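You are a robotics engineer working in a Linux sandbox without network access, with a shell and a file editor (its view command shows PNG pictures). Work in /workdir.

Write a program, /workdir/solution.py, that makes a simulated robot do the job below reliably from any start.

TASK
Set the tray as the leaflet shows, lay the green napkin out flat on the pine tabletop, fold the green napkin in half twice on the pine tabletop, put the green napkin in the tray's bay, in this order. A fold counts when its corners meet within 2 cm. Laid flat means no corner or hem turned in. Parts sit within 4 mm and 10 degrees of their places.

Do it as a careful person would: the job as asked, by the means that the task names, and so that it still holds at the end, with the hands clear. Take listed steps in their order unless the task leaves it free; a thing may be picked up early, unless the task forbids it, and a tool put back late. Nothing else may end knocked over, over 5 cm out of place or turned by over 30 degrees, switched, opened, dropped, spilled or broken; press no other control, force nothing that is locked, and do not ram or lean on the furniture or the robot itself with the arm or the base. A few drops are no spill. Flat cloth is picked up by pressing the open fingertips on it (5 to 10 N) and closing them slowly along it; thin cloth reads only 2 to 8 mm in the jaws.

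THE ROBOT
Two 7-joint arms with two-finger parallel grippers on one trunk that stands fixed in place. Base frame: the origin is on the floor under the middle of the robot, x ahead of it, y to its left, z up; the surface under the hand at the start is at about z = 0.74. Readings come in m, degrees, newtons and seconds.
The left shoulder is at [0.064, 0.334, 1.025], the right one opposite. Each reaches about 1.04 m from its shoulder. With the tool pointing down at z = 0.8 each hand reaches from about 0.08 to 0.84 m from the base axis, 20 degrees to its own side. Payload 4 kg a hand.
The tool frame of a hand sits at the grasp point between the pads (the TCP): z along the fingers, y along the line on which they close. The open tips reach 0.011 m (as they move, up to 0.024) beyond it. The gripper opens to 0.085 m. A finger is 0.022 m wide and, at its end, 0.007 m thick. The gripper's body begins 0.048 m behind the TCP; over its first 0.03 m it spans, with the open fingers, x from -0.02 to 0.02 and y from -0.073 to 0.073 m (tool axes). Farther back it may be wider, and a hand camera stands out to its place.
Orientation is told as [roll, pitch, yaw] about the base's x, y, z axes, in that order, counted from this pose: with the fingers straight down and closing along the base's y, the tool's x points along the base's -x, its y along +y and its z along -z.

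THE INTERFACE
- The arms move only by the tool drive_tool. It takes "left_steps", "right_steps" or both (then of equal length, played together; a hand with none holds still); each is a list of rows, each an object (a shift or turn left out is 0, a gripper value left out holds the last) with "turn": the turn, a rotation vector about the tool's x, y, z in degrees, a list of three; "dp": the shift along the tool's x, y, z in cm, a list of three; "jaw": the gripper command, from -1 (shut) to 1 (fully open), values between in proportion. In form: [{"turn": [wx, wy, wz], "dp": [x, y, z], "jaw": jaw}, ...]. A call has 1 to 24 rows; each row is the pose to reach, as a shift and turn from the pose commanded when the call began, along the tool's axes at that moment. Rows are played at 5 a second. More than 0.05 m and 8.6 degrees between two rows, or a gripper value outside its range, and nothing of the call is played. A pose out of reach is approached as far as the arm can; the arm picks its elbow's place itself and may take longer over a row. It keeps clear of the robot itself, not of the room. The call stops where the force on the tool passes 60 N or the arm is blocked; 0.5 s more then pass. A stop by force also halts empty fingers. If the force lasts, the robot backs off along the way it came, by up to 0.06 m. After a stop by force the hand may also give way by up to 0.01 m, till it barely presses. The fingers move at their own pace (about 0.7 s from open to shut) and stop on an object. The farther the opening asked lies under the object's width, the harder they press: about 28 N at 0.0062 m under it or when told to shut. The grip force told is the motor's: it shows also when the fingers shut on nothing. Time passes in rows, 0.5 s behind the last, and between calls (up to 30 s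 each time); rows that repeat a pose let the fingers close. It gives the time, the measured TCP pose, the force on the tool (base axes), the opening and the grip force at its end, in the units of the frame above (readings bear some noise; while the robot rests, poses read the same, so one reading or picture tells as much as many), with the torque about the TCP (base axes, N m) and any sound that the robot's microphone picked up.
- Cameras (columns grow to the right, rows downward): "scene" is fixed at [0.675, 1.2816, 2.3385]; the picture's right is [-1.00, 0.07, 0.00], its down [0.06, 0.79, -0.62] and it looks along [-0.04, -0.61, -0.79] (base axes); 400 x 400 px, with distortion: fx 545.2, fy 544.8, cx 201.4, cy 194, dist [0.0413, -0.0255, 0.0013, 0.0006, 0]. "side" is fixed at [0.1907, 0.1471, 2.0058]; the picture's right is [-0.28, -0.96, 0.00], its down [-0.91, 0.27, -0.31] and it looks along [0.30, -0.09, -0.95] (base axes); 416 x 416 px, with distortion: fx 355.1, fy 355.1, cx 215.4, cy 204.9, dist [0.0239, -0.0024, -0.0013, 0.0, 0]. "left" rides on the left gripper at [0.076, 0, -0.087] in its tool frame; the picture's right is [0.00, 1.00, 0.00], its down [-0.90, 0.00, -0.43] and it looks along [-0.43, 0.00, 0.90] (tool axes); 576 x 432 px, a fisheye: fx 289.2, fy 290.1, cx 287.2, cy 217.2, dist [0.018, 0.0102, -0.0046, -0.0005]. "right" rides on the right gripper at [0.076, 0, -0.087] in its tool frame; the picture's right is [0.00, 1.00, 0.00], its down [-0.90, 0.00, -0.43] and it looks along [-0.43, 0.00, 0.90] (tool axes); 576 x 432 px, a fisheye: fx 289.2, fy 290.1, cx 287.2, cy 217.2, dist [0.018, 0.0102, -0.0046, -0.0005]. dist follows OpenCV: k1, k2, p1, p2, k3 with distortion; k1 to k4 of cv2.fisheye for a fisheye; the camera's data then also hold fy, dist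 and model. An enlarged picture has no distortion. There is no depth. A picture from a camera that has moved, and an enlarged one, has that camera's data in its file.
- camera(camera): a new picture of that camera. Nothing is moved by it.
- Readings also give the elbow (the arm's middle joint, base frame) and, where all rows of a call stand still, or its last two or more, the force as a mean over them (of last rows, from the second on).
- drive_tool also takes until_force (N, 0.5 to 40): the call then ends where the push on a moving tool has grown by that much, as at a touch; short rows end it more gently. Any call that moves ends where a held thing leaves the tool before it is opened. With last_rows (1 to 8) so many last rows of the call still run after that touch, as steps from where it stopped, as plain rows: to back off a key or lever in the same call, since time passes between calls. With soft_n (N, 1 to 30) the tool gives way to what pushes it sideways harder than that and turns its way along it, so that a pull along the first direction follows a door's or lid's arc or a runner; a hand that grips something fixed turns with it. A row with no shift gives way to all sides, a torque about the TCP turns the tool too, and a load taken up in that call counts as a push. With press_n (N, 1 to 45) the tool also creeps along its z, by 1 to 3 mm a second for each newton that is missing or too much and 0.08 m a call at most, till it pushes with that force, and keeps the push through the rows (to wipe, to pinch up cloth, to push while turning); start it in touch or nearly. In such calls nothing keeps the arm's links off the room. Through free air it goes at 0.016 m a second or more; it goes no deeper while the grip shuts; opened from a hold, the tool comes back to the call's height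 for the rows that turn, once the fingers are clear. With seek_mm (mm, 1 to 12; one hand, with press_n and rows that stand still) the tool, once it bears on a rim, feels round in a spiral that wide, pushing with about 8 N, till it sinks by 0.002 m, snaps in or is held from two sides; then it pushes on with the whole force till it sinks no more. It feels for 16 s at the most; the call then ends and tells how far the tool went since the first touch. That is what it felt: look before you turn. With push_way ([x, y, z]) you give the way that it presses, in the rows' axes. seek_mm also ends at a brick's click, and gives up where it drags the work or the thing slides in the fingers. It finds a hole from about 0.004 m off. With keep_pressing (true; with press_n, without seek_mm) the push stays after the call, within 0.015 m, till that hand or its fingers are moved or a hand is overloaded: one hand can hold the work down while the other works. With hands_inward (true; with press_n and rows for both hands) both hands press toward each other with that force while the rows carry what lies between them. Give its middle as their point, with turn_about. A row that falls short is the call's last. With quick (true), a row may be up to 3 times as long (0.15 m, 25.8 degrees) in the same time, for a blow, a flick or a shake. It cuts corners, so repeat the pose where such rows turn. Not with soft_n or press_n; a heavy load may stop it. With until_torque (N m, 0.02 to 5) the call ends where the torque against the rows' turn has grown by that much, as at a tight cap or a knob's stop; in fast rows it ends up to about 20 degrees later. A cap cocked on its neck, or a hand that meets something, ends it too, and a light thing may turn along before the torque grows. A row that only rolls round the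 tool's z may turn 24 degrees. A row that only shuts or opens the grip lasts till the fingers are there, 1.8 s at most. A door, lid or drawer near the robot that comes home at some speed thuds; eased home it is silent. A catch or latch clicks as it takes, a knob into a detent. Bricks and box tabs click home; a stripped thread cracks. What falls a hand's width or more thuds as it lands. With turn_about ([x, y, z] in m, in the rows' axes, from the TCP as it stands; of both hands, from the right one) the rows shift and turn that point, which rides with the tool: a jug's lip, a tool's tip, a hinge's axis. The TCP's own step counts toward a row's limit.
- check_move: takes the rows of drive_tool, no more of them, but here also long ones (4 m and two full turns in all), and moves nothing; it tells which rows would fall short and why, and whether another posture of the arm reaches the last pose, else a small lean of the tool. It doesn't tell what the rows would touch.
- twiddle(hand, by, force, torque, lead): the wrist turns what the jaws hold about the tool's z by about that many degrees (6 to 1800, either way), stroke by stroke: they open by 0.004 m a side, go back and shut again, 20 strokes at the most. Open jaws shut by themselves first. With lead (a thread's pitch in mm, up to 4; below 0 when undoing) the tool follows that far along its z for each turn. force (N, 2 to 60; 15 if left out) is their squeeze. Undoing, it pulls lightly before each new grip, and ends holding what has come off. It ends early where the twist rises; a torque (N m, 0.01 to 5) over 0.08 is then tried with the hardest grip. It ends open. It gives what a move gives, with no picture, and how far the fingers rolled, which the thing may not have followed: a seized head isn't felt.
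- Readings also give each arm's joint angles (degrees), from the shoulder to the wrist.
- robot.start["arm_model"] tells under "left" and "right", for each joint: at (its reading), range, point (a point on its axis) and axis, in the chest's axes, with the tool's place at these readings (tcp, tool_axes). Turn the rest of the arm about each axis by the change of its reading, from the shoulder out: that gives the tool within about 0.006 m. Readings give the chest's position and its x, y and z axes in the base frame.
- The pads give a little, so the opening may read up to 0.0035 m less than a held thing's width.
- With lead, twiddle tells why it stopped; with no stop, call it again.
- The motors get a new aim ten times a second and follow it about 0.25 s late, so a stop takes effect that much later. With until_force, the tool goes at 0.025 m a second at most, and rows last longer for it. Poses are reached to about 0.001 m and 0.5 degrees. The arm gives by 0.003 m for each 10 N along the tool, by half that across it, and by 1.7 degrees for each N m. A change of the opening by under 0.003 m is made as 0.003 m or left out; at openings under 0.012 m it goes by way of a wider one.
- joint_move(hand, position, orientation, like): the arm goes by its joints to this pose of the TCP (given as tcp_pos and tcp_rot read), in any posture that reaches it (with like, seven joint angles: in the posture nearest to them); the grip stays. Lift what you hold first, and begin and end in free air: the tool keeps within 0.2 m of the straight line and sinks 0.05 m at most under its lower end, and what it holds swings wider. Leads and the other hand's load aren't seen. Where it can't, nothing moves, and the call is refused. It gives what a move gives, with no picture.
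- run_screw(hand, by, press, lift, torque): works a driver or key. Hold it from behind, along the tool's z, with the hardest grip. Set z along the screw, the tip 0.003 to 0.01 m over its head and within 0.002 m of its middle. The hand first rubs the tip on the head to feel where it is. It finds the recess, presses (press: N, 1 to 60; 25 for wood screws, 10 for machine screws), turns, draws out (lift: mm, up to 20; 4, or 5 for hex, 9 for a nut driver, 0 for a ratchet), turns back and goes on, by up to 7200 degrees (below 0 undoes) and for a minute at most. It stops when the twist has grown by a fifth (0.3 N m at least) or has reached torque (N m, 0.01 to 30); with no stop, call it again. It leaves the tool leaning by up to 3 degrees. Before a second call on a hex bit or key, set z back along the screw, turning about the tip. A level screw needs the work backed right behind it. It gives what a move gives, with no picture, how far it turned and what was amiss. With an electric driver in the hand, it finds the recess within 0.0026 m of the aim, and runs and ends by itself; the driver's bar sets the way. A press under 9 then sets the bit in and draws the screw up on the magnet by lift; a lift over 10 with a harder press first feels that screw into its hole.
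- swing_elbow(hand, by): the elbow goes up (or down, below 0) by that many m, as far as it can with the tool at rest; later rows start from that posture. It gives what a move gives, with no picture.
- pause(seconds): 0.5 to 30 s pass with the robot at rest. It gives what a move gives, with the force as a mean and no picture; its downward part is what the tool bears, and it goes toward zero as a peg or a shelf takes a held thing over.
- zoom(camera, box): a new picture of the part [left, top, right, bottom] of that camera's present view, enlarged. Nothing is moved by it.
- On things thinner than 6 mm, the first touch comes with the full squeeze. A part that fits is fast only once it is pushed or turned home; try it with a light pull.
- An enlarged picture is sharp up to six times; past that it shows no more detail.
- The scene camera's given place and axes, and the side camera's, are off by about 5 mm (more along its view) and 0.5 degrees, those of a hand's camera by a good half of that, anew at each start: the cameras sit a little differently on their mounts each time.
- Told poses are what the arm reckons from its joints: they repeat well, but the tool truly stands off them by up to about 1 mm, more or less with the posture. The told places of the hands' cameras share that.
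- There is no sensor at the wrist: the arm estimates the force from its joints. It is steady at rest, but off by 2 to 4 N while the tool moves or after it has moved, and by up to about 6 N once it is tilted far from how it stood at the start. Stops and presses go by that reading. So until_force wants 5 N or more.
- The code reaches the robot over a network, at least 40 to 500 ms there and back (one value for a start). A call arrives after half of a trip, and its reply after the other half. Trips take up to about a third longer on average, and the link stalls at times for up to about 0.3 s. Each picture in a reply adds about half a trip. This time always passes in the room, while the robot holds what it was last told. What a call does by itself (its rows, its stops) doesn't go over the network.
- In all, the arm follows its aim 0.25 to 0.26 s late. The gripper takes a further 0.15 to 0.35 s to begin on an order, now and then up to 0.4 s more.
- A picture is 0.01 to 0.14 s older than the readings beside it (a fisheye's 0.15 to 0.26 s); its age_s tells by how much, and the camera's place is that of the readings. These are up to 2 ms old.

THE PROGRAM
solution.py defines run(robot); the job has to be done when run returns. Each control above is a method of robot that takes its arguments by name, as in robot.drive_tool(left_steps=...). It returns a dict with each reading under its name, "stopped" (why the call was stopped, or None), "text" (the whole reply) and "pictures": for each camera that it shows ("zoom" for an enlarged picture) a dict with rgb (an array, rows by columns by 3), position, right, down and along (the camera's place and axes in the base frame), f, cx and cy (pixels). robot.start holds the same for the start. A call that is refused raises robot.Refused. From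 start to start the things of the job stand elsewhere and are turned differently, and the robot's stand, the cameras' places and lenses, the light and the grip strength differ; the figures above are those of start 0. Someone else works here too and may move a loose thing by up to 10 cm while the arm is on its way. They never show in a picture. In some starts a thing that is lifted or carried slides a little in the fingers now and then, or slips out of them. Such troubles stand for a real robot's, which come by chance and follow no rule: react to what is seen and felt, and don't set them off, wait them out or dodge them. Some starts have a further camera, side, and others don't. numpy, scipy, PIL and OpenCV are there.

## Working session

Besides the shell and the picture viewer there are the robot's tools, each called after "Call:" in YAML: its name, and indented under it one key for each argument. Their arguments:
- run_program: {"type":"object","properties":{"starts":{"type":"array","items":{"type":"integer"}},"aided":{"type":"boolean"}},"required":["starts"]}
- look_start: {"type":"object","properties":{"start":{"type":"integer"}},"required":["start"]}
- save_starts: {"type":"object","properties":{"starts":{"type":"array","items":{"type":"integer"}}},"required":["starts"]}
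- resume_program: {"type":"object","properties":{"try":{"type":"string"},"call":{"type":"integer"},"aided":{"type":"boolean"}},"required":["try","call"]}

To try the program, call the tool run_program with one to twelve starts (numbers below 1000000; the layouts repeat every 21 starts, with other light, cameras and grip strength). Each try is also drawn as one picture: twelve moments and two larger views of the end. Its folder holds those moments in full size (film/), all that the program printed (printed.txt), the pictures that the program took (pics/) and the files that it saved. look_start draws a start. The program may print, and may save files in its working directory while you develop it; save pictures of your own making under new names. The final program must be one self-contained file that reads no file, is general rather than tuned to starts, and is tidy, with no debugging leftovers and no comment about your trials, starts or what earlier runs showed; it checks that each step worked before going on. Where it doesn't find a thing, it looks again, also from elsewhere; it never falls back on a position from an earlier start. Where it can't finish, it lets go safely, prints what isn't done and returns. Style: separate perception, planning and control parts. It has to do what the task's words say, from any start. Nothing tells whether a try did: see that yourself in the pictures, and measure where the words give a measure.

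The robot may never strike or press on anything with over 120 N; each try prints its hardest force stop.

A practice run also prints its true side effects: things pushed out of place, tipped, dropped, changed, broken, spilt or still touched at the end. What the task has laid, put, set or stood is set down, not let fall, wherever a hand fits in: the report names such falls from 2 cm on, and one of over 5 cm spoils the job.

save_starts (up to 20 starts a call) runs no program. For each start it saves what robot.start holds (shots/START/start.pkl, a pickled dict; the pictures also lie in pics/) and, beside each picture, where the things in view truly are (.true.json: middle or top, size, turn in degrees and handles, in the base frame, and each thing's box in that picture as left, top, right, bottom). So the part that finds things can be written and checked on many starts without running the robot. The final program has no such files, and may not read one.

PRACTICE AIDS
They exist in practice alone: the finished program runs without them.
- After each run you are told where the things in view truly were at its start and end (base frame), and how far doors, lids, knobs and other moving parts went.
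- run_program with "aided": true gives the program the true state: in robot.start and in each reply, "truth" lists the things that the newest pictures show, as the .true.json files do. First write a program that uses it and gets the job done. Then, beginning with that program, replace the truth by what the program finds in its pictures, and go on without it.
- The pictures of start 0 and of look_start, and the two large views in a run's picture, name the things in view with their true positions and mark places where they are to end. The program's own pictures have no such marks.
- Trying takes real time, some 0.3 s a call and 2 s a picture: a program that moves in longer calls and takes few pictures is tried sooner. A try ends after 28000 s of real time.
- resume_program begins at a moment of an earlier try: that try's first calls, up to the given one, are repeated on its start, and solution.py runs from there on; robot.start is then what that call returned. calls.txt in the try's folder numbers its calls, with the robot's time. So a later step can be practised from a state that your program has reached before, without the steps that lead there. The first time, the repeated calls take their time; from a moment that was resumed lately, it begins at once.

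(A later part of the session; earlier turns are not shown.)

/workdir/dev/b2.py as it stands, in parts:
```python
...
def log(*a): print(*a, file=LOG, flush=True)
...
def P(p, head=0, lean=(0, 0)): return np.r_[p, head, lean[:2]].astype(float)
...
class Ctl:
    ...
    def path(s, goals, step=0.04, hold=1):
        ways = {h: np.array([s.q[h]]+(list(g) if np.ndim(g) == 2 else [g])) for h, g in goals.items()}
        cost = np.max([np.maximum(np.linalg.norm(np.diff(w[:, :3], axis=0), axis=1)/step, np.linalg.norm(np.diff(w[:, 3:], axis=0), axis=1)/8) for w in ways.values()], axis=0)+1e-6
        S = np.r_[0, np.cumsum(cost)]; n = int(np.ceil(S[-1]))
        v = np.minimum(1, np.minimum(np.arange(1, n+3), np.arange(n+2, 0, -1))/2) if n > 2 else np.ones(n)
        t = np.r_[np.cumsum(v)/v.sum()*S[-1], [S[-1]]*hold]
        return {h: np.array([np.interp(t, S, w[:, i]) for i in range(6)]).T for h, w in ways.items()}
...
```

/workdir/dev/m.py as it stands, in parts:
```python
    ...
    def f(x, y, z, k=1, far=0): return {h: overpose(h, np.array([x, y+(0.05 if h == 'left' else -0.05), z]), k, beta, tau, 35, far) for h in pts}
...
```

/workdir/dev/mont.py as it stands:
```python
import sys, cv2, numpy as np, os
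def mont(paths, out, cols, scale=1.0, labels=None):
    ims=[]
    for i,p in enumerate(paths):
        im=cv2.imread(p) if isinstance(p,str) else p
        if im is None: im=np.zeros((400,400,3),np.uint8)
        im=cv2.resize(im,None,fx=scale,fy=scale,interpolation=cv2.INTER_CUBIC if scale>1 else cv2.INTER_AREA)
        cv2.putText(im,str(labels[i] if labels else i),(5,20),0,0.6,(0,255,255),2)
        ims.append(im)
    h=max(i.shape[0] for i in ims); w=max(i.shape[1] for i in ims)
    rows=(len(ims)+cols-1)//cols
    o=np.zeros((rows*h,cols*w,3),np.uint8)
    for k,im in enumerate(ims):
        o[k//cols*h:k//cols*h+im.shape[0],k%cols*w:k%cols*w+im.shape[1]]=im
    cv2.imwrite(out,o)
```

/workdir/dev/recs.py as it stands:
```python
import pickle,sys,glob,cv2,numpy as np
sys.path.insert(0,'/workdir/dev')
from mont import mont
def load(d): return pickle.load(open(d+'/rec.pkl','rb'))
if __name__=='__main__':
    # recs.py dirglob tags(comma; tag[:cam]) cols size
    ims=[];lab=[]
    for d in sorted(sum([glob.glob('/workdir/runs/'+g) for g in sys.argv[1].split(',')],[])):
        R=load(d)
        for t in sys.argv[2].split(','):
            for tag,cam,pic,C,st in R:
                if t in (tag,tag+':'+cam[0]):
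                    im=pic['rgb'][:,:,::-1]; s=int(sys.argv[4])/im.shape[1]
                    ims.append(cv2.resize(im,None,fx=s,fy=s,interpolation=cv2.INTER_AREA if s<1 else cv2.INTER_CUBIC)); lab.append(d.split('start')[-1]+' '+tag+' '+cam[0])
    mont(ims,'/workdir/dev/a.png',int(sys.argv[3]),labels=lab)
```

```bash
cd /workdir; for d in $(ls -d runs/026_* | sort -V); do grep -v -E "^(grab|reset|edge |near|twisted)" $d/log.txt | sed 's/ low \[\[[^E]*//; s/\[\[[-0-9, ]*\], \[[-0-9, ]*\]\]$//' | cut -c1-260; done
```

```text
start 2 xe 0.43 0.022 0.02 50 0.04
down [-6, -5, 11] [-6, 4, 11] shift [20, -12] [13, 5]ERR1 [-8, 3, 0] [2, -5, -1]
down [[-9, -1, 14], [-10, -11, 14]] free [[240, 105, 2], [232, 100, 1], [238, 103, 0], [239, 95, 3]] shift [21, 3] [20, -7]ERR2 10
edge3 90 [[-29, 99, 1], [-24, 92, 0], [-26, 98, -2], [-19, 98, 2]] 10
hang3 9 [(0.003, 24.5), (0.0019, 24.8)] 
END [[-82, 68, 2], [-79, 56, 1], [-80, 61, -3], [-70, 61, 17]] 22 0.778
start 10 xe 0.28 0.022 0.02 50 0.04
down [-6, -6, 8] [-7, 7, 12] shift [13, -9] [17, 6]ERR1 [-3, -2, -1] [2, -10, -3]
down [[-8, -8, 13], [-8, -11, 11]] free [[240, 170, 2], [232, 170, 1], [245, 169, 0], [230, 165, 3]] shift [20, -4] [10, -9]ERR2 16
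edge3 90 [[-24, 172, 0], [-24, 163, -1], [-22, 177, -3], [-20, 160, 3]] 18
hang3 14 [(0.0029, 37.4), (0.0019, 37.7)] 
END [[-80, 66, 7], [-82, 60, 3], [-84, 74, -1], [-81, 46, 6]] 29 0.789
start 14 xe 0.38 0.022 0.02 50 0.04
down [-7, -3, 11] [-9, 5, 12] shift [13, -5] [18, 9]ERR1 [-2, -3, -1] [-3, -9, -2]
down [[-9, -2, 13], [-9, -6, 9]] free [[238, 129, 2], [231, 122, 1], [240, 120, 0], [228, 122, 3]] shift [18, 6] [8, -1]ERR2 13
edge3 90 [[-28, 125, 2], [-21, 119, 1], [-19, 128, 0], [-22, 115, 3]] 14
hang3 10 [(0.0033, 20.6), (0.0019, 20.9)] 
END [[-74, 72, -2], [-76, 64, -3], [-85, 72, -3], [-65, 62, -1]] 22 0.782
start 23 xe 0.43 0.022 0.036 50 0.05
down [-9, -6, 17] [-7, 5, 14] shift [19, -4] [18, 9]ERR1 [-4, -6, -1] [-1, -12, -3]
down [[-9, -7, 21], [-10, -8, 13]] free [[238, 107, 2], [230, 100, 1], [241, 99, 0], [225, 101, 4]] shift [17, 5] [4, -2]ERR2 17
edge3 90 [[-28, 102, 2], [-21, 94, 1], [-20, 106, 0], [-23, 89, 3]] 18
hang3 23 [(0.0029, 31.4), (0.0023, 31.8)] 
END [[-76, 83, 15], [-71, 78, 13], [-70, 91, 15], [-75, 68, 11]] 24 0.779
start 33 xe 0.28 0.022 0.036 50 0.05
down [-8, -9, 15] [-7, 18, 19] shift [14, -5] [22, 15]ERR1 [-5, -5, -1] [-4, -18, -2]
down [[-9, -9, 23], [-9, -10, 13]] free [[233, 181, 0], [218, 176, 0], [236, 174, 0], [221, 175, 4]] shift [17, 9] [5, 3]ERR2 18
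edge3 90 [[-26, 175, 0], [-21, 160, 0], [-20, 178, 0], [-22, 162, 4]] 18
hang3 17 [(0.0029, 31.5), (0.0, 23.5)] 
END [[-81, 74, 3], [-71, 65, -1], [-81, 80, 1], [-64, 61, 1]] 25 0.803
start 35 xe 0.38 0.022 0.036 50 0.05
down [-8, -6, 15] [-7, 5, 13] shift [19, -7] [15, 7]ERR1 [-7, -6, 0] [2, -9, -2]
down [[-9, -7, 20], [-10, -11, 12]] free [[243, 128, 2], [234, 123, 1], [244, 125, 0], [232, 119, 4]] shift [19, -1] [8, -10]ERR2 14
edge3 90 [[-26, 127, 2], [-21, 119, 1], [-22, 129, -3], [-18, 116, 3]] 15
hang3 11 [(0.0027, 42.6), (0.0027, 42.8)] 
END [[-66, 95, 5], [-92, 80, 0], [-91, 95, -4], [-67, 79, 5]] 30 0.778
start 42 xe 0.33 0.026 0.036 57 0.055
down [-11, -4, 15] [-10, 11, 18] shift [17, -4] [17, 11]ERR1 [-3, -5, -1] [-1, -14, -4]
down [[-10, -8, 21], [-11, -10, 17]] free [[238, 147, 5], [228, 149, 3], [242, 147, 0], [227, 142, 4]] shift [23, -6] [13, -11]ERR2 16
edge3 90 [[-24, 148, 3], [-25, 138, 0], [-22, 152, -3], [-19, 136, 3]] 17
hang3 14 [(0.0027, 40.6), (0.003, 40.4)] 
END [[-87, 85, -2], [-86, 75, -1], [-93, 83, -4], [-81, 73, 3]] 17 0.778
start 44 xe 0.43 0.026 0.036 57 0.055
down [-12, -5, 19] [-10, 4, 17] shift [20, -12] [16, 3]ERR1 [-7, 5, -1] [-2, -4, -3]
down [[-11, -2, 16], [-12, -11, 18]] free [[237, 103, 1], [239, 99, 1], [244, 97, 0], [236, 94, 3]] shift [16, 2] [15, -7]ERR2 9
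edge3 90 [[-29, 96, -2], [-25, 98, -1], [-23, 103, -4], [-21, 95, 2]] 10
hang3 12 [(0.0032, 21.6), (0.0023, 21.8)] 
END [[-79, 79, -2], [-78, 82, -3], [-76, 89, -4], [-68, 79, 0]] 13 0.777
start 52 xe 0.28 0.026 0.036 57 0.055
down [-12, -8, 16] [-11, 6, 19] shift [15, -5] [19, 11]ERR1 [-3, -2, 0] [-3, -11, -3]
down [[-10, -8, 24], [-11, -11, 19]] free [[243, 166, 3], [236, 168, 2], [246, 165, 0], [234, 160, 4]] shift [23, -6] [14, -12]ERR2 14
edge3 90 [[-26, 170, 2], [-28, 163, -1], [-24, 174, -4], [-20, 161, 4]] 16
hang3 10 [(0.0032, 22.2), (0.0029, 22.2)] 
END [[-88, 83, 8], [-89, 77, 3], [-95, 84, -2], [-79, 70, 9]] 24 0.782
start 63 xe 0.33 0.03 0.038 50 0.065
down [-14, -8, 20] [-15, 18, 6] shift [15, -4] [8, 19]ERR1 [-2, -1, -1] [6, -21, -9]
down [[-14, -11, 27], [-15, -11, 22]] free [[224, 151, 14], [208, 142, 6], [228, 148, 0], [215, 146, 12]] shift [20, 2] [11, -4]ERR2 22
edge3 90 [[-33, 153, 5], [-23, 135, 2], [-26, 155, -7], [-28, 142, 6]] 22
hang3 15 [(0.0029, 31.6), (0.0032, 32.0)] 
END [[-82, 96, 4], [-80, 83, 2], [-90, 92, -3], [-79, 83, 4]] 16 0.786
start 65 xe 0.43 0.03 0.038 50 0.065
down [-16, -7, 20] [-14, 18, 6] shift [15, -7] [8, 18]ERR1 [-3, 2, 0] [6, -19, -8]
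down [[-16, -18, 31], [-17, -21, 32]] free [[227, 106, 7], [201, 105, 7], [219, 112, 0], [222, 99, 5]] shift [31, -6] [26, -13]ERR2 26
edge3 90 [[-29, 107, 2], [-29, 82, 2], [-32, 99, -7], [-22, 102, 4]] 25
hang3 20 [(0.0028, 38.8), (0.0028, 38.1)] 
END [[-82, 96, 10], [-84, 76, 15], [-85, 80, 10], [-64, 88, 6]] 25 0.772
start 75 xe 0.28 0.03 0.038 50 0.065
down [-15, -10, 19] [-13, 18, 9] shift [14, -8] [9, 17]ERR1 [-3, -2, -1] [8, -21, -7]
down [[-14, -12, 28], [-15, -13, 23]] free [[231, 160, 12], [210, 158, 6], [231, 166, 0], [218, 159, 12]] shift [29, -10] [16, -11]ERR2 23
edge3 90 [[-31, 178, 2], [-27, 157, -2], [-29, 178, -12], [-29, 164, 2]] 23
hang3 33 [(0.0032, 24.1), (0.0032, 23.8)] 
END [[-81, 92, 12], [-74, 75, 5], [-92, 88, -4], [-72, 75, 6]] 26 0.796
```

```bash
cd /workdir
python3 - <<'E'
import sys,glob,cv2,numpy as np; sys.path.insert(0,'dev')
from recs import *
ims=[];lab=[]
for d in sorted(glob.glob('runs/026_*'),key=lambda d:int(d.split('start')[1])):
    R=load(d)
    for tag,cam,pic,C,st in R:
        if tag=='bay': ims.append(cv2.resize(pic['rgb'][20:290,150:420,::-1],(440,440),interpolation=cv2.INTER_CUBIC)); lab.append(d.split('start')[1])
mont(ims,'dev/a.png',4,labels=lab)
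E
```

```text
(no output)
```

View /workdir/dev/a.png

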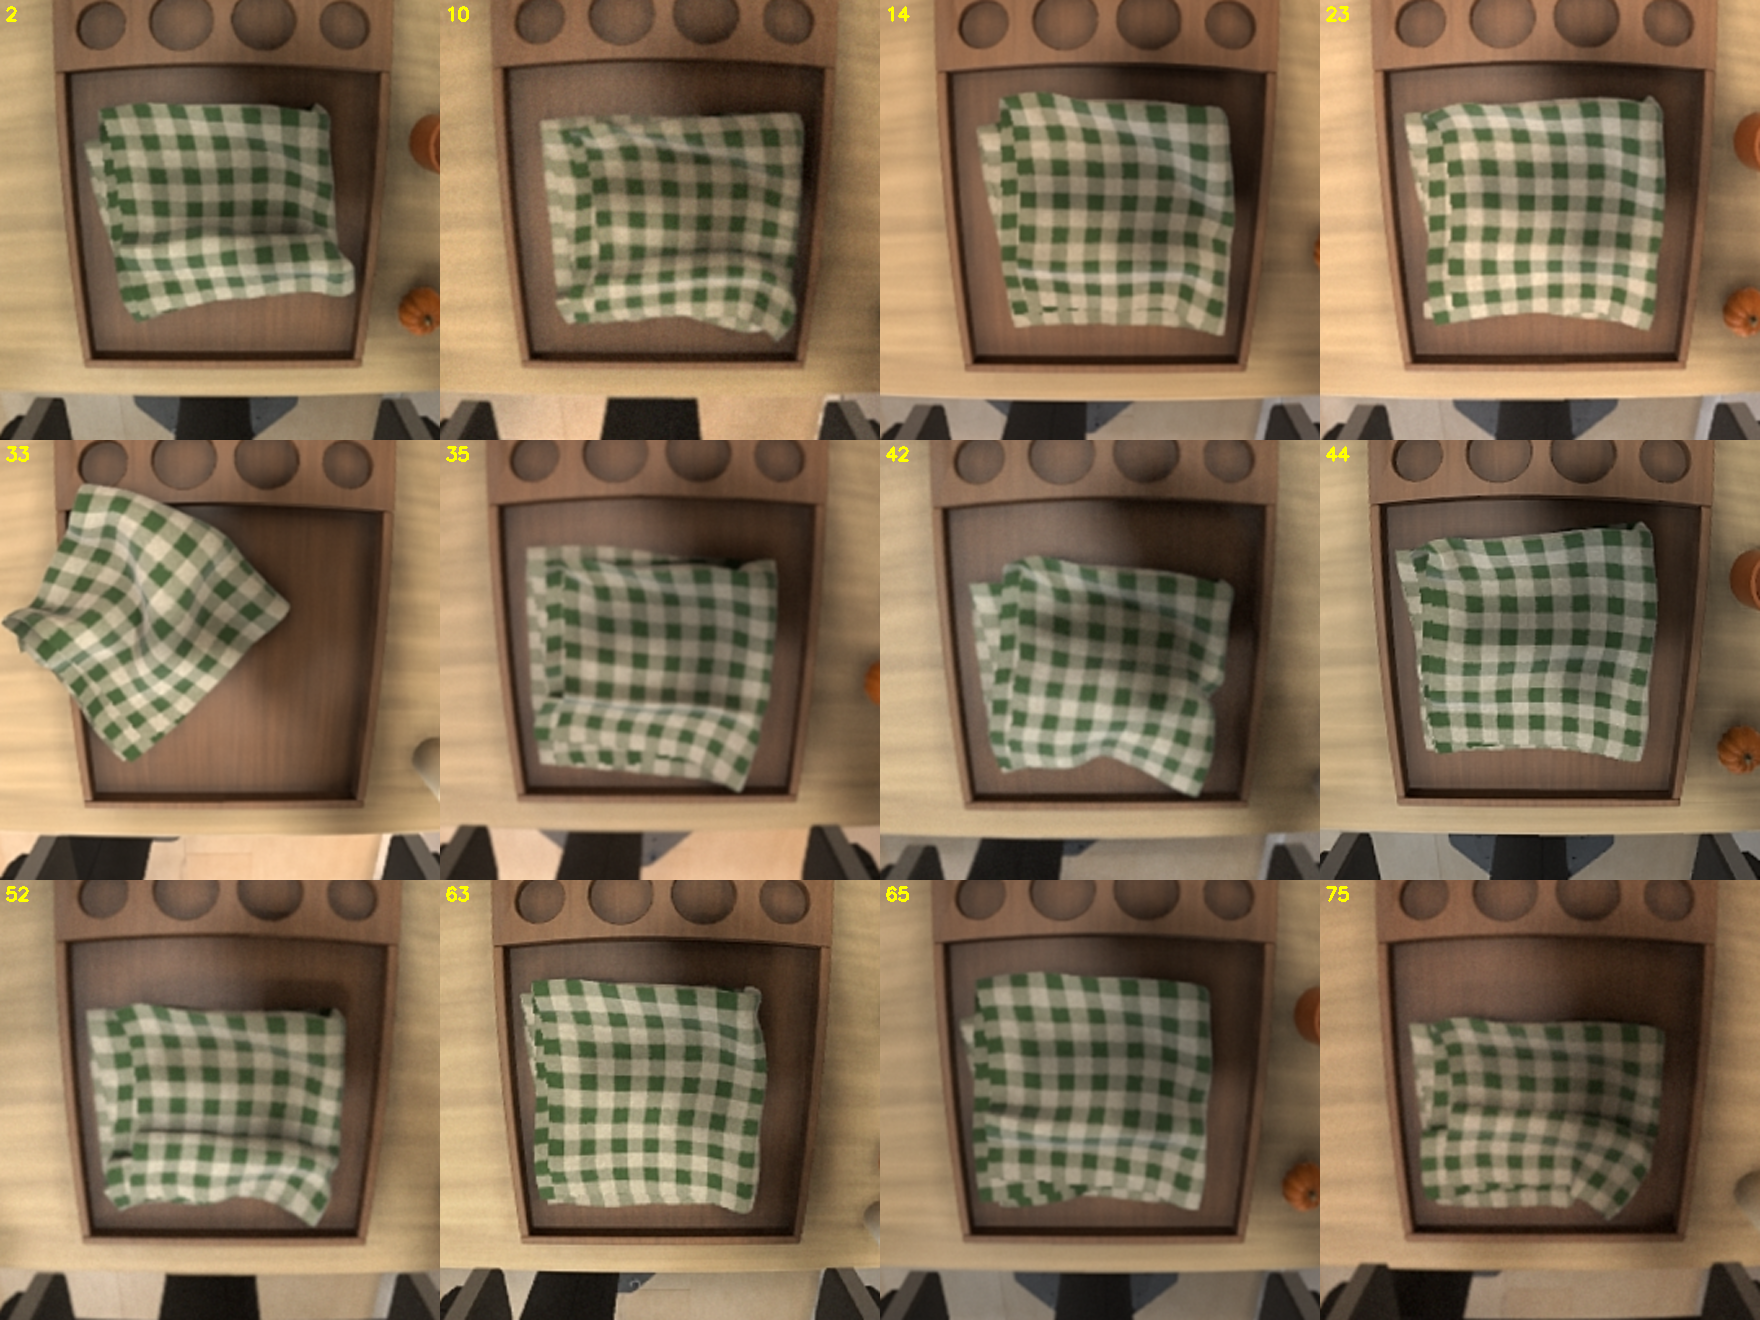

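```bash
cd /workdir
ls runs/005_start0/pics/*.png | xargs -n1 basename | tr '\n' ' '; cat shots/0/pics/000_right.true.json | head -c 1800; python3 - <<'E'
import sys,glob,cv2; sys.path.insert(0,'/workdir/dev')
from mont import mont
fs=[glob.glob(f'/workdir/runs/005_start0/pics/{k:03d}_*.png')[0] for k in (6,10,12,14,30,31)]
mont([cv2.resize(cv2.imread(f),(600,600)) if 'zoom' in f else cv2.resize(cv2.imread(f),(600,450)) for f in fs],'/workdir/dev/a.png',3,labels=[f[-12:] for f in fs])
E
```

```text
000_left.png 000_right.png 000_scene.png 000_side.png 006_zoom.png 007_right.png 010_zoom.png 012_zoom.png 014_zoom.png 016_zoom.png 019_zoom.png 021_zoom.png 023_zoom.png 029_right.png 030_zoom.png 031_zoom.png 033_right.png 034_zoom.png {"time_s": 0.0, "things": [{"name": "copper cup", "centre": [0.554, -0.364, 0.76], "size": [0.046, 0.046, 0.04], "yaw": -65.0, "tilt": 0, "foot_top_z": [0.74, 0.78], "box": [281, 172, 318, 216]}, {"name": "copper cup", "centre": [0.787, -0.336, 0.76], "size": [0.046, 0.046, 0.04], "yaw": 67.0, "tilt": 0, "foot_top_z": [0.74, 0.78], "box": [298, 305, 327, 339]}, {"name": "salt shaker", "centre": [0.378, -0.364, 0.769], "size": [0.032, 0.032, 0.058], "yaw": -26.0, "tilt": 0, "foot_top_z": [0.74, 0.798], "box": [285, 37, 315, 67]}, {"name": "pepper shaker", "centre": [0.375, -0.511, 0.769], "size": [0.032, 0.032, 0.058], "yaw": -60.0, "tilt": 0, "foot_top_z": [0.74, 0.798], "box": [153, 38, 196, 74]}, {"name": "mini white pumpkin", "centre": [0.466, -0.447, 0.76], "size": [0.039, 0.038, 0.04], "yaw": -93.0, "tilt": 0, "foot_top_z": [0.74, 0.78], "box": [215, 110, 248, 143]}, {"name": "mini orange pumpkin", "centre": [0.438, -0.367, 0.761], "size": [0.038, 0.039, 0.043], "yaw": -81.0, "tilt": 0, "foot_top_z": [0.74, 0.783], "box": [281, 85, 313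, 118]}, {"name": "thanks card", "centre": [0.695, -0.387, 0.776], "size": [0.058, 0.002, 0.06], "yaw": -85.0, "tilt": 0, "foot_top_z": [0.746, 0.806], "box": [261, 277, 302, 303]}, {"name": "votive candle", "centre": [0.484, -0.529, 0.774], "size": [0.036, 0.036, 0.069], "yaw": 29.0, "tilt": 0, "foot_top_z": [0.74, 0.809], "box": [142, 127, 188, 166]}, {"name": "votive candle", "centre": [0.536, -0.444, 0.774], "size": [0.036, 0.036, 0.069], "yaw": 42.0, "tilt": 0, "foot_top_z": [0.74, 0.809], "box": [215, 164, 252, 206]}, {"name": "green napkin", "centre": [0.523, 0.172, 0.74], "corners": [[0.351, -0.006, 0.741], [0.702, 0.003, 0.741], [0.686, 0.356, 0.741], [0.335, 0.347, 0.741]], "top_z": 0.743, "own_corners": [[0.335, 0.347, 0.74
```

View /workdir/dev/a.png

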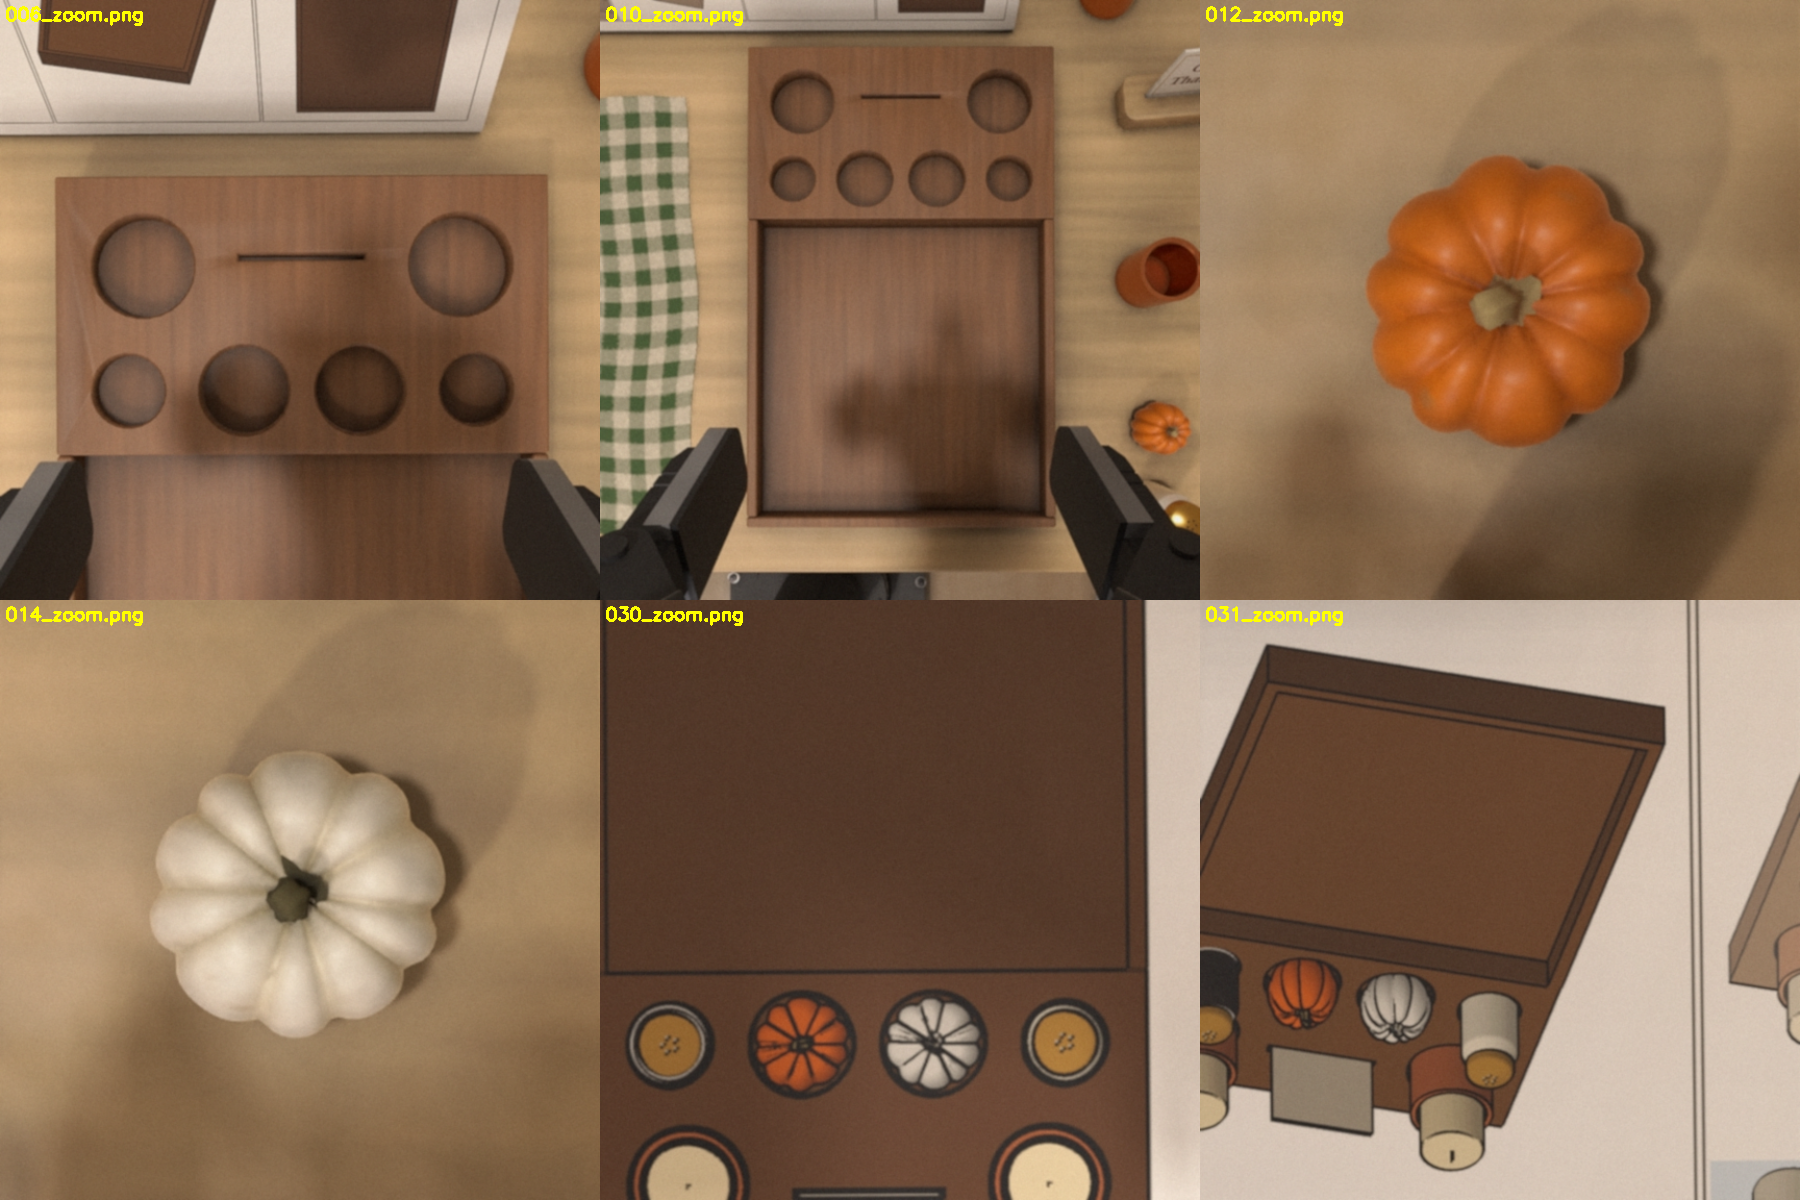

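```bash
cd /workdir && python3 - <<'E'
import json,glob
seen={}
for f in glob.glob('shots/*/pics/*.true.json'):
    j=json.load(open(f))
    for k in j:
        if k not in('things','time_s'): print(k)
    for o in j['things']:
        if '/0/' in f or o['name'] not in seen: seen[o['name']]=o
for n,o in seen.items():
    if n in('guest tray',"tray's bay",'card block','thanks card','tray leaflet','pine tabletop') or n not in ('copper cup','salt shaker','pepper shaker','votive candle','green napkin','mini white pumpkin','mini orange pumpkin'): print(o)
for k in (6,10,12): print(open(glob.glob(f'runs/005_start0/pics/{k:03d}_zoom.json')[0]).read())
E
cat runs/005_start0/pics/007_right.json; ls start0/pics; python3 -c "
import cv2;print(cv2.imread('/workdir/runs/005_start0/pics/006_zoom.png').shape)"
```

```text
{'name': 'thanks card', 'centre': [0.695, -0.387, 0.776], 'size': [0.058, 0.002, 0.06], 'yaw': -85.0, 'tilt': 0, 'foot_top_z': [0.746, 0.806], 'box': [90, 328, 98, 336]}
{'name': 'pine tabletop', 'top': [0.64, 0.0, 0.74], 'size': [1.18, 0.62], 'yaw': -90.0}
{'name': "tray's bay", 'top': [0.484, -0.17, 0.748], 'size': [0.212, 0.22], 'yaw': -90.0}
{'name': 'card block', 'centre': [0.695, -0.387, 0.748], 'size': [0.09, 0.035, 0.016], 'yaw': -85.0, 'tilt': 0, 'foot_top_z': [0.74, 0.756], 'box': [68, 312, 110, 338]}
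{'name': 'guest tray', 'centre': [0.545, -0.17, 0.753], 'size': [0.23, 0.36, 0.026], 'yaw': -90.0, 'tilt': 0, 'foot_top_z': [0.74, 0.766], 'box': [66, 145, 251, 362]}
{'name': 'tray leaflet', 'centre': [0.899, -0.05, 0.873], 'size': [0.42, 0.193, 0.265], 'yaw': -90.0, 'tilt': 0, 'foot_top_z': [0.74, 1.005], 'box': [149, 84, 273, 185]}
{"position": [0.6344, -0.1705, 1.0493], "right": [-0.0021, -1.0, -0.0053], "down": [-1.0, 0.0021, 0.0045], "along": [-0.0045, 0.0053, -1.0], "f": 599.1, "cx": 287.8, "cy": 359.0, "age_s": 0.226}
{"position": [0.484, -0.1702, 1.0997], "right": [0.0006, -1.0, -0.0014], "down": [-1.0, -0.0006, -0.0015], "along": [0.0015, 0.0014, -1.0], "f": 440.6, "cx": 287.8, "cy": 348.6, "age_s": 0.208}
{"position": [0.4374, -0.367, 0.9785], "right": [0.0006, -1.0, -0.0038], "down": [-1.0, -0.0006, 0.002], "along": [-0.002, 0.0038, -1.0], "f": 1636.1, "cx": 287.8, "cy": 288.9, "age_s": 0.234}
{"position": [0.6343, -0.1706, 1.0492], "right": [-0.002, -1.0, -0.0053], "down": [-1.0, 0.0019, 0.0042], "along": [-0.0042, 0.0053, -1.0], "f": 289.2, "cx": 287.2, "cy": 217.2, "fy": 290.1, "dist": [0.018, 0.0102, -0.0046, -0.0005], "model": "fisheye", "age_s": 0.216}000_left.json
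000_left.png
000_right.json
000_right.png
000_scene.json
000_scene.png
000_side.json
000_side.png
(576, 576, 3)
```

View /workdir/start0/pics/000_side.png

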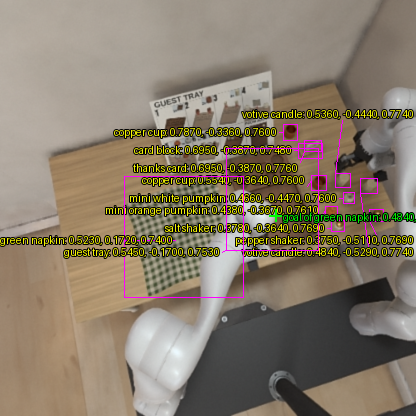

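```bash
mkdir -p /workdir/src && cd /workdir && cat > src/p1_camera.py <<'E'
class Picture:
    """One camera picture with its geometry; mount is the correction of a hand camera's seat."""

    def __init__(self, data, mount=None):
        self.data = data
        self.rgb = np.asarray(data['rgb'], np.float32)
        self.height, self.width = self.rgb.shape[:2]
        self.focal = np.array([data['f'], data.get('fy', data['f'])])
        self.centre = np.array([data['cx'], data['cy']])
        self.dist = np.array(data.get('dist', np.zeros(5)), float)
        self.fisheye = data.get('model') == 'fisheye'
        self.seat(np.zeros(6) if mount is None else mount)

    def seat(self, mount):
        axes = Rot.from_matrix(np.c_[self.data['right'], self.data['down'], self.data['along']])
        self.position = np.array(self.data['position']) + axes.apply(mount[:3])
        self.axes = (axes * Rot.from_rotvec(mount[3:])).as_matrix()

    def _fisheye_radius(self, angle):
        return angle * np.polyval(np.r_[self.dist[3::-1], 1], angle ** 2)

    def project(self, points):
        local = (np.asarray(points, float) - self.position) @ self.axes
        flat, depth = local[..., :2], local[..., 2:]
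        if self.fisheye:
            radius = np.linalg.norm(flat, axis=-1, keepdims=True) + 1e-12
            flat = flat / radius * self._fisheye_radius(np.minimum(np.arctan2(radius, depth), 1.5))
        else:
            flat = np.clip(flat / np.maximum(depth, 1e-4), -2, 2)
            k1, k2, p1, p2 = self.dist[:4]
            x, y = flat[..., 0], flat[..., 1]
            r2 = np.minimum(x * x + y * y, 1)
            gain = 1 + k1 * r2 + k2 * r2 * r2
            flat = np.stack([x * gain + 2 * p1 * x * y + p2 * (r2 + 2 * x * x),
                             y * gain + p1 * (r2 + 2 * y * y) + 2 * p2 * x * y], -1)
        return flat * self.focal + self.centre

    def sees(self, points, margin=2):
        pixel = self.project(points)
        return np.all((pixel >= margin) & (pixel <= [self.width - 1 - margin, self.height - 1 - margin]), -1)

    def sample(self, points, image=None):
        """Values of the picture (or of an image derived from it) at points in space."""
        image = self.rgb if image is None else image
        pixel = self.project(points).astype(np.float32)
        shape = pixel.shape[:-1]
        grid = pixel.reshape(-1, shape[-1], 2)
        values = cv2.remap(image, grid[..., 0], grid[..., 1], cv2.INTER_LINEAR, borderMode=cv2.BORDER_REPLICATE)
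        return values.reshape(shape + image.shape[2:])
E
cat > src/p0_head.py <<'E'
import cv2
import numpy as np
from scipy import ndimage, optimize
from scipy.spatial.transform import Rotation as Rot
E
cat > dev/lib.py <<'E'
import glob,json,pickle,sys,os
sys.path.insert(0,'/workdir/dev')
for _f in sorted(glob.glob('/workdir/src/p*.py')): exec(compile(open(_f).read(),_f,'exec'))
from mont import mont
np.set_printoptions(precision=4, suppress=True, linewidth=200, legacy='1.25')
def loadpic(f):
    d=json.load(open(f[:-4]+'.json')); d['rgb']=cv2.imread(f)[:,:,::-1].copy(); return d
def mm(a,k=0): return np.round(np.array(a)*1000,k).tolist() if k else np.round(np.array(a)*1000).astype(int).tolist()
def bgr(im): return np.clip(im[...,::-1],0,255).astype(np.uint8).copy()
def show(ims,cols,labels=None): mont(ims,'/workdir/dev/a.png',cols,labels=labels)
E
python3 - <<'E'
import sys; sys.path.insert(0,'/workdir/dev')
from lib import *
for k in (6,10):
    p=Picture(loadpic(f'/workdir/runs/005_start0/pics/{k:03d}_zoom.png'))
    L=np.log(p.rgb.sum(2)+10); GR=np.log((p.rgb[...,1]+3)/(p.rgb[...,0]+3))
    def edge(P,N,w,img,sg=1):
        t=np.arange(-w,w,0.0001); v=p.sample(P[:,None]+N[:,None]*t[:,None],img); g=ndimage.gaussian_filter1d(v,4,order=1,axis=1)*sg
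        return P+N*t[g.argmax(1)][:,None]
    c=np.array([.545,-.17,.766]); ex,ey=np.eye(3)[:2]
    s=np.linspace(.07,.17,30)[:,None]; l=edge(c+s*ex+.115*ey,np.tile(ey,(30,1)),.006,L); r=edge(c+s*ex-.115*ey,np.tile(-ey,(30,1)),.006,L)
    s=np.linspace(-.1,.1,30)[:,None]; f=edge(c+s*ey+.18*ex,np.tile(ex,(30,1)),.006,L)
    yl,yr,xf=np.median(l[:,1]),np.median(r[:,1]),np.median(f[:,0]); sc=.23/(yl-yr); print(yl,yr,xf,sc,np.polyfit(f[:,1],f[:,0],1))
    rel=lambda q: np.array([(q[0]-xf)*sc+.18,(q[1]-(yl+yr)/2)*sc])
    for x,y,rad in [(.138,.074,.024),(.138,-.074,.024),(.08,.081,.017),(.08,.027,.021),(.08,-.027,.021),(.08,-.081,.017)]:
        q=np.array([xf+x-.18,(yl+yr)/2+y,.766])
        for w in (.004,.002,.001):
            a=np.linspace(0,2*np.pi,90,endpoint=False); N=np.c_[np.cos(a),np.sin(a),0*a]; E=edge(q+N*rad,N,w,L)
            s=optimize.least_squares(lambda v:np.hypot(E[:,0]-v[0],E[:,1]-v[1])-v[2],[q[0],q[1],rad],loss='cauchy',f_scale=.0002).x; q[:2]=s[:2]; rad=s[2]
        print(mm(rel(q),1),mm(2*rad*sc,1))
    q=np.array([xf-.038,(yl+yr)/2,.766]); s=np.linspace(-.025,.025,20)[:,None]
    a=edge(q+s*ey,np.tile(ex,(20,1)),.005,L); b=edge(q+s*ey,np.tile(-ex,(20,1)),.005,L); print('slot',mm(rel(a.mean(0)),1),mm(rel(b.mean(0)),1))
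    q[0]=(a[:,0].mean()+b[:,0].mean())/2
    print([mm(rel(edge((q+sg*.03*ey)[None],sg*ey[None],.005,L)[0]),1) for sg in (1,-1)])
    s=np.linspace(-.08,.08,20)[:,None]; print('bay wall',mm(rel(edge(np.array([xf-.13,(yl+yr)/2,.766])+s*ey,np.tile(ex,(20,1)),.005,L).mean(0)),1))
E
```

```text
-0.0579 -0.2816 0.7235000000000001 1.0281627179257935 [-0.0015  0.7232]
[137.7, 73.9] 48.9
[138.1, -74.0] 48.9
[79.5, 80.8] 35.0
[79.7, 27.0] 43.0
[79.2, -26.9] 41.6
[79.8, -81.5] 34.3
slot [142.9, 0.0] [141.1, 0.0]
[[142.0, 29.6], [142.0, -29.1]]
bay wall [49.8, 0.0]
-0.0587 -0.28180000000000005 0.7270000000000001 1.0309278350515463 [0.0136 0.7287]
[138.1, 74.8] 46.2
[136.2, -78.2] 46.4
[79.1, 80.9] 35.0
[79.3, 27.4] 39.1
[78.0, -30.0] 38.5
[78.3, -84.9] 32.2
slot [139.5, 0.0] [141.9, 0.0]
[[140.7, 26.6], [140.7, -35.6]]
bay wall [46.5, -0.0]
```

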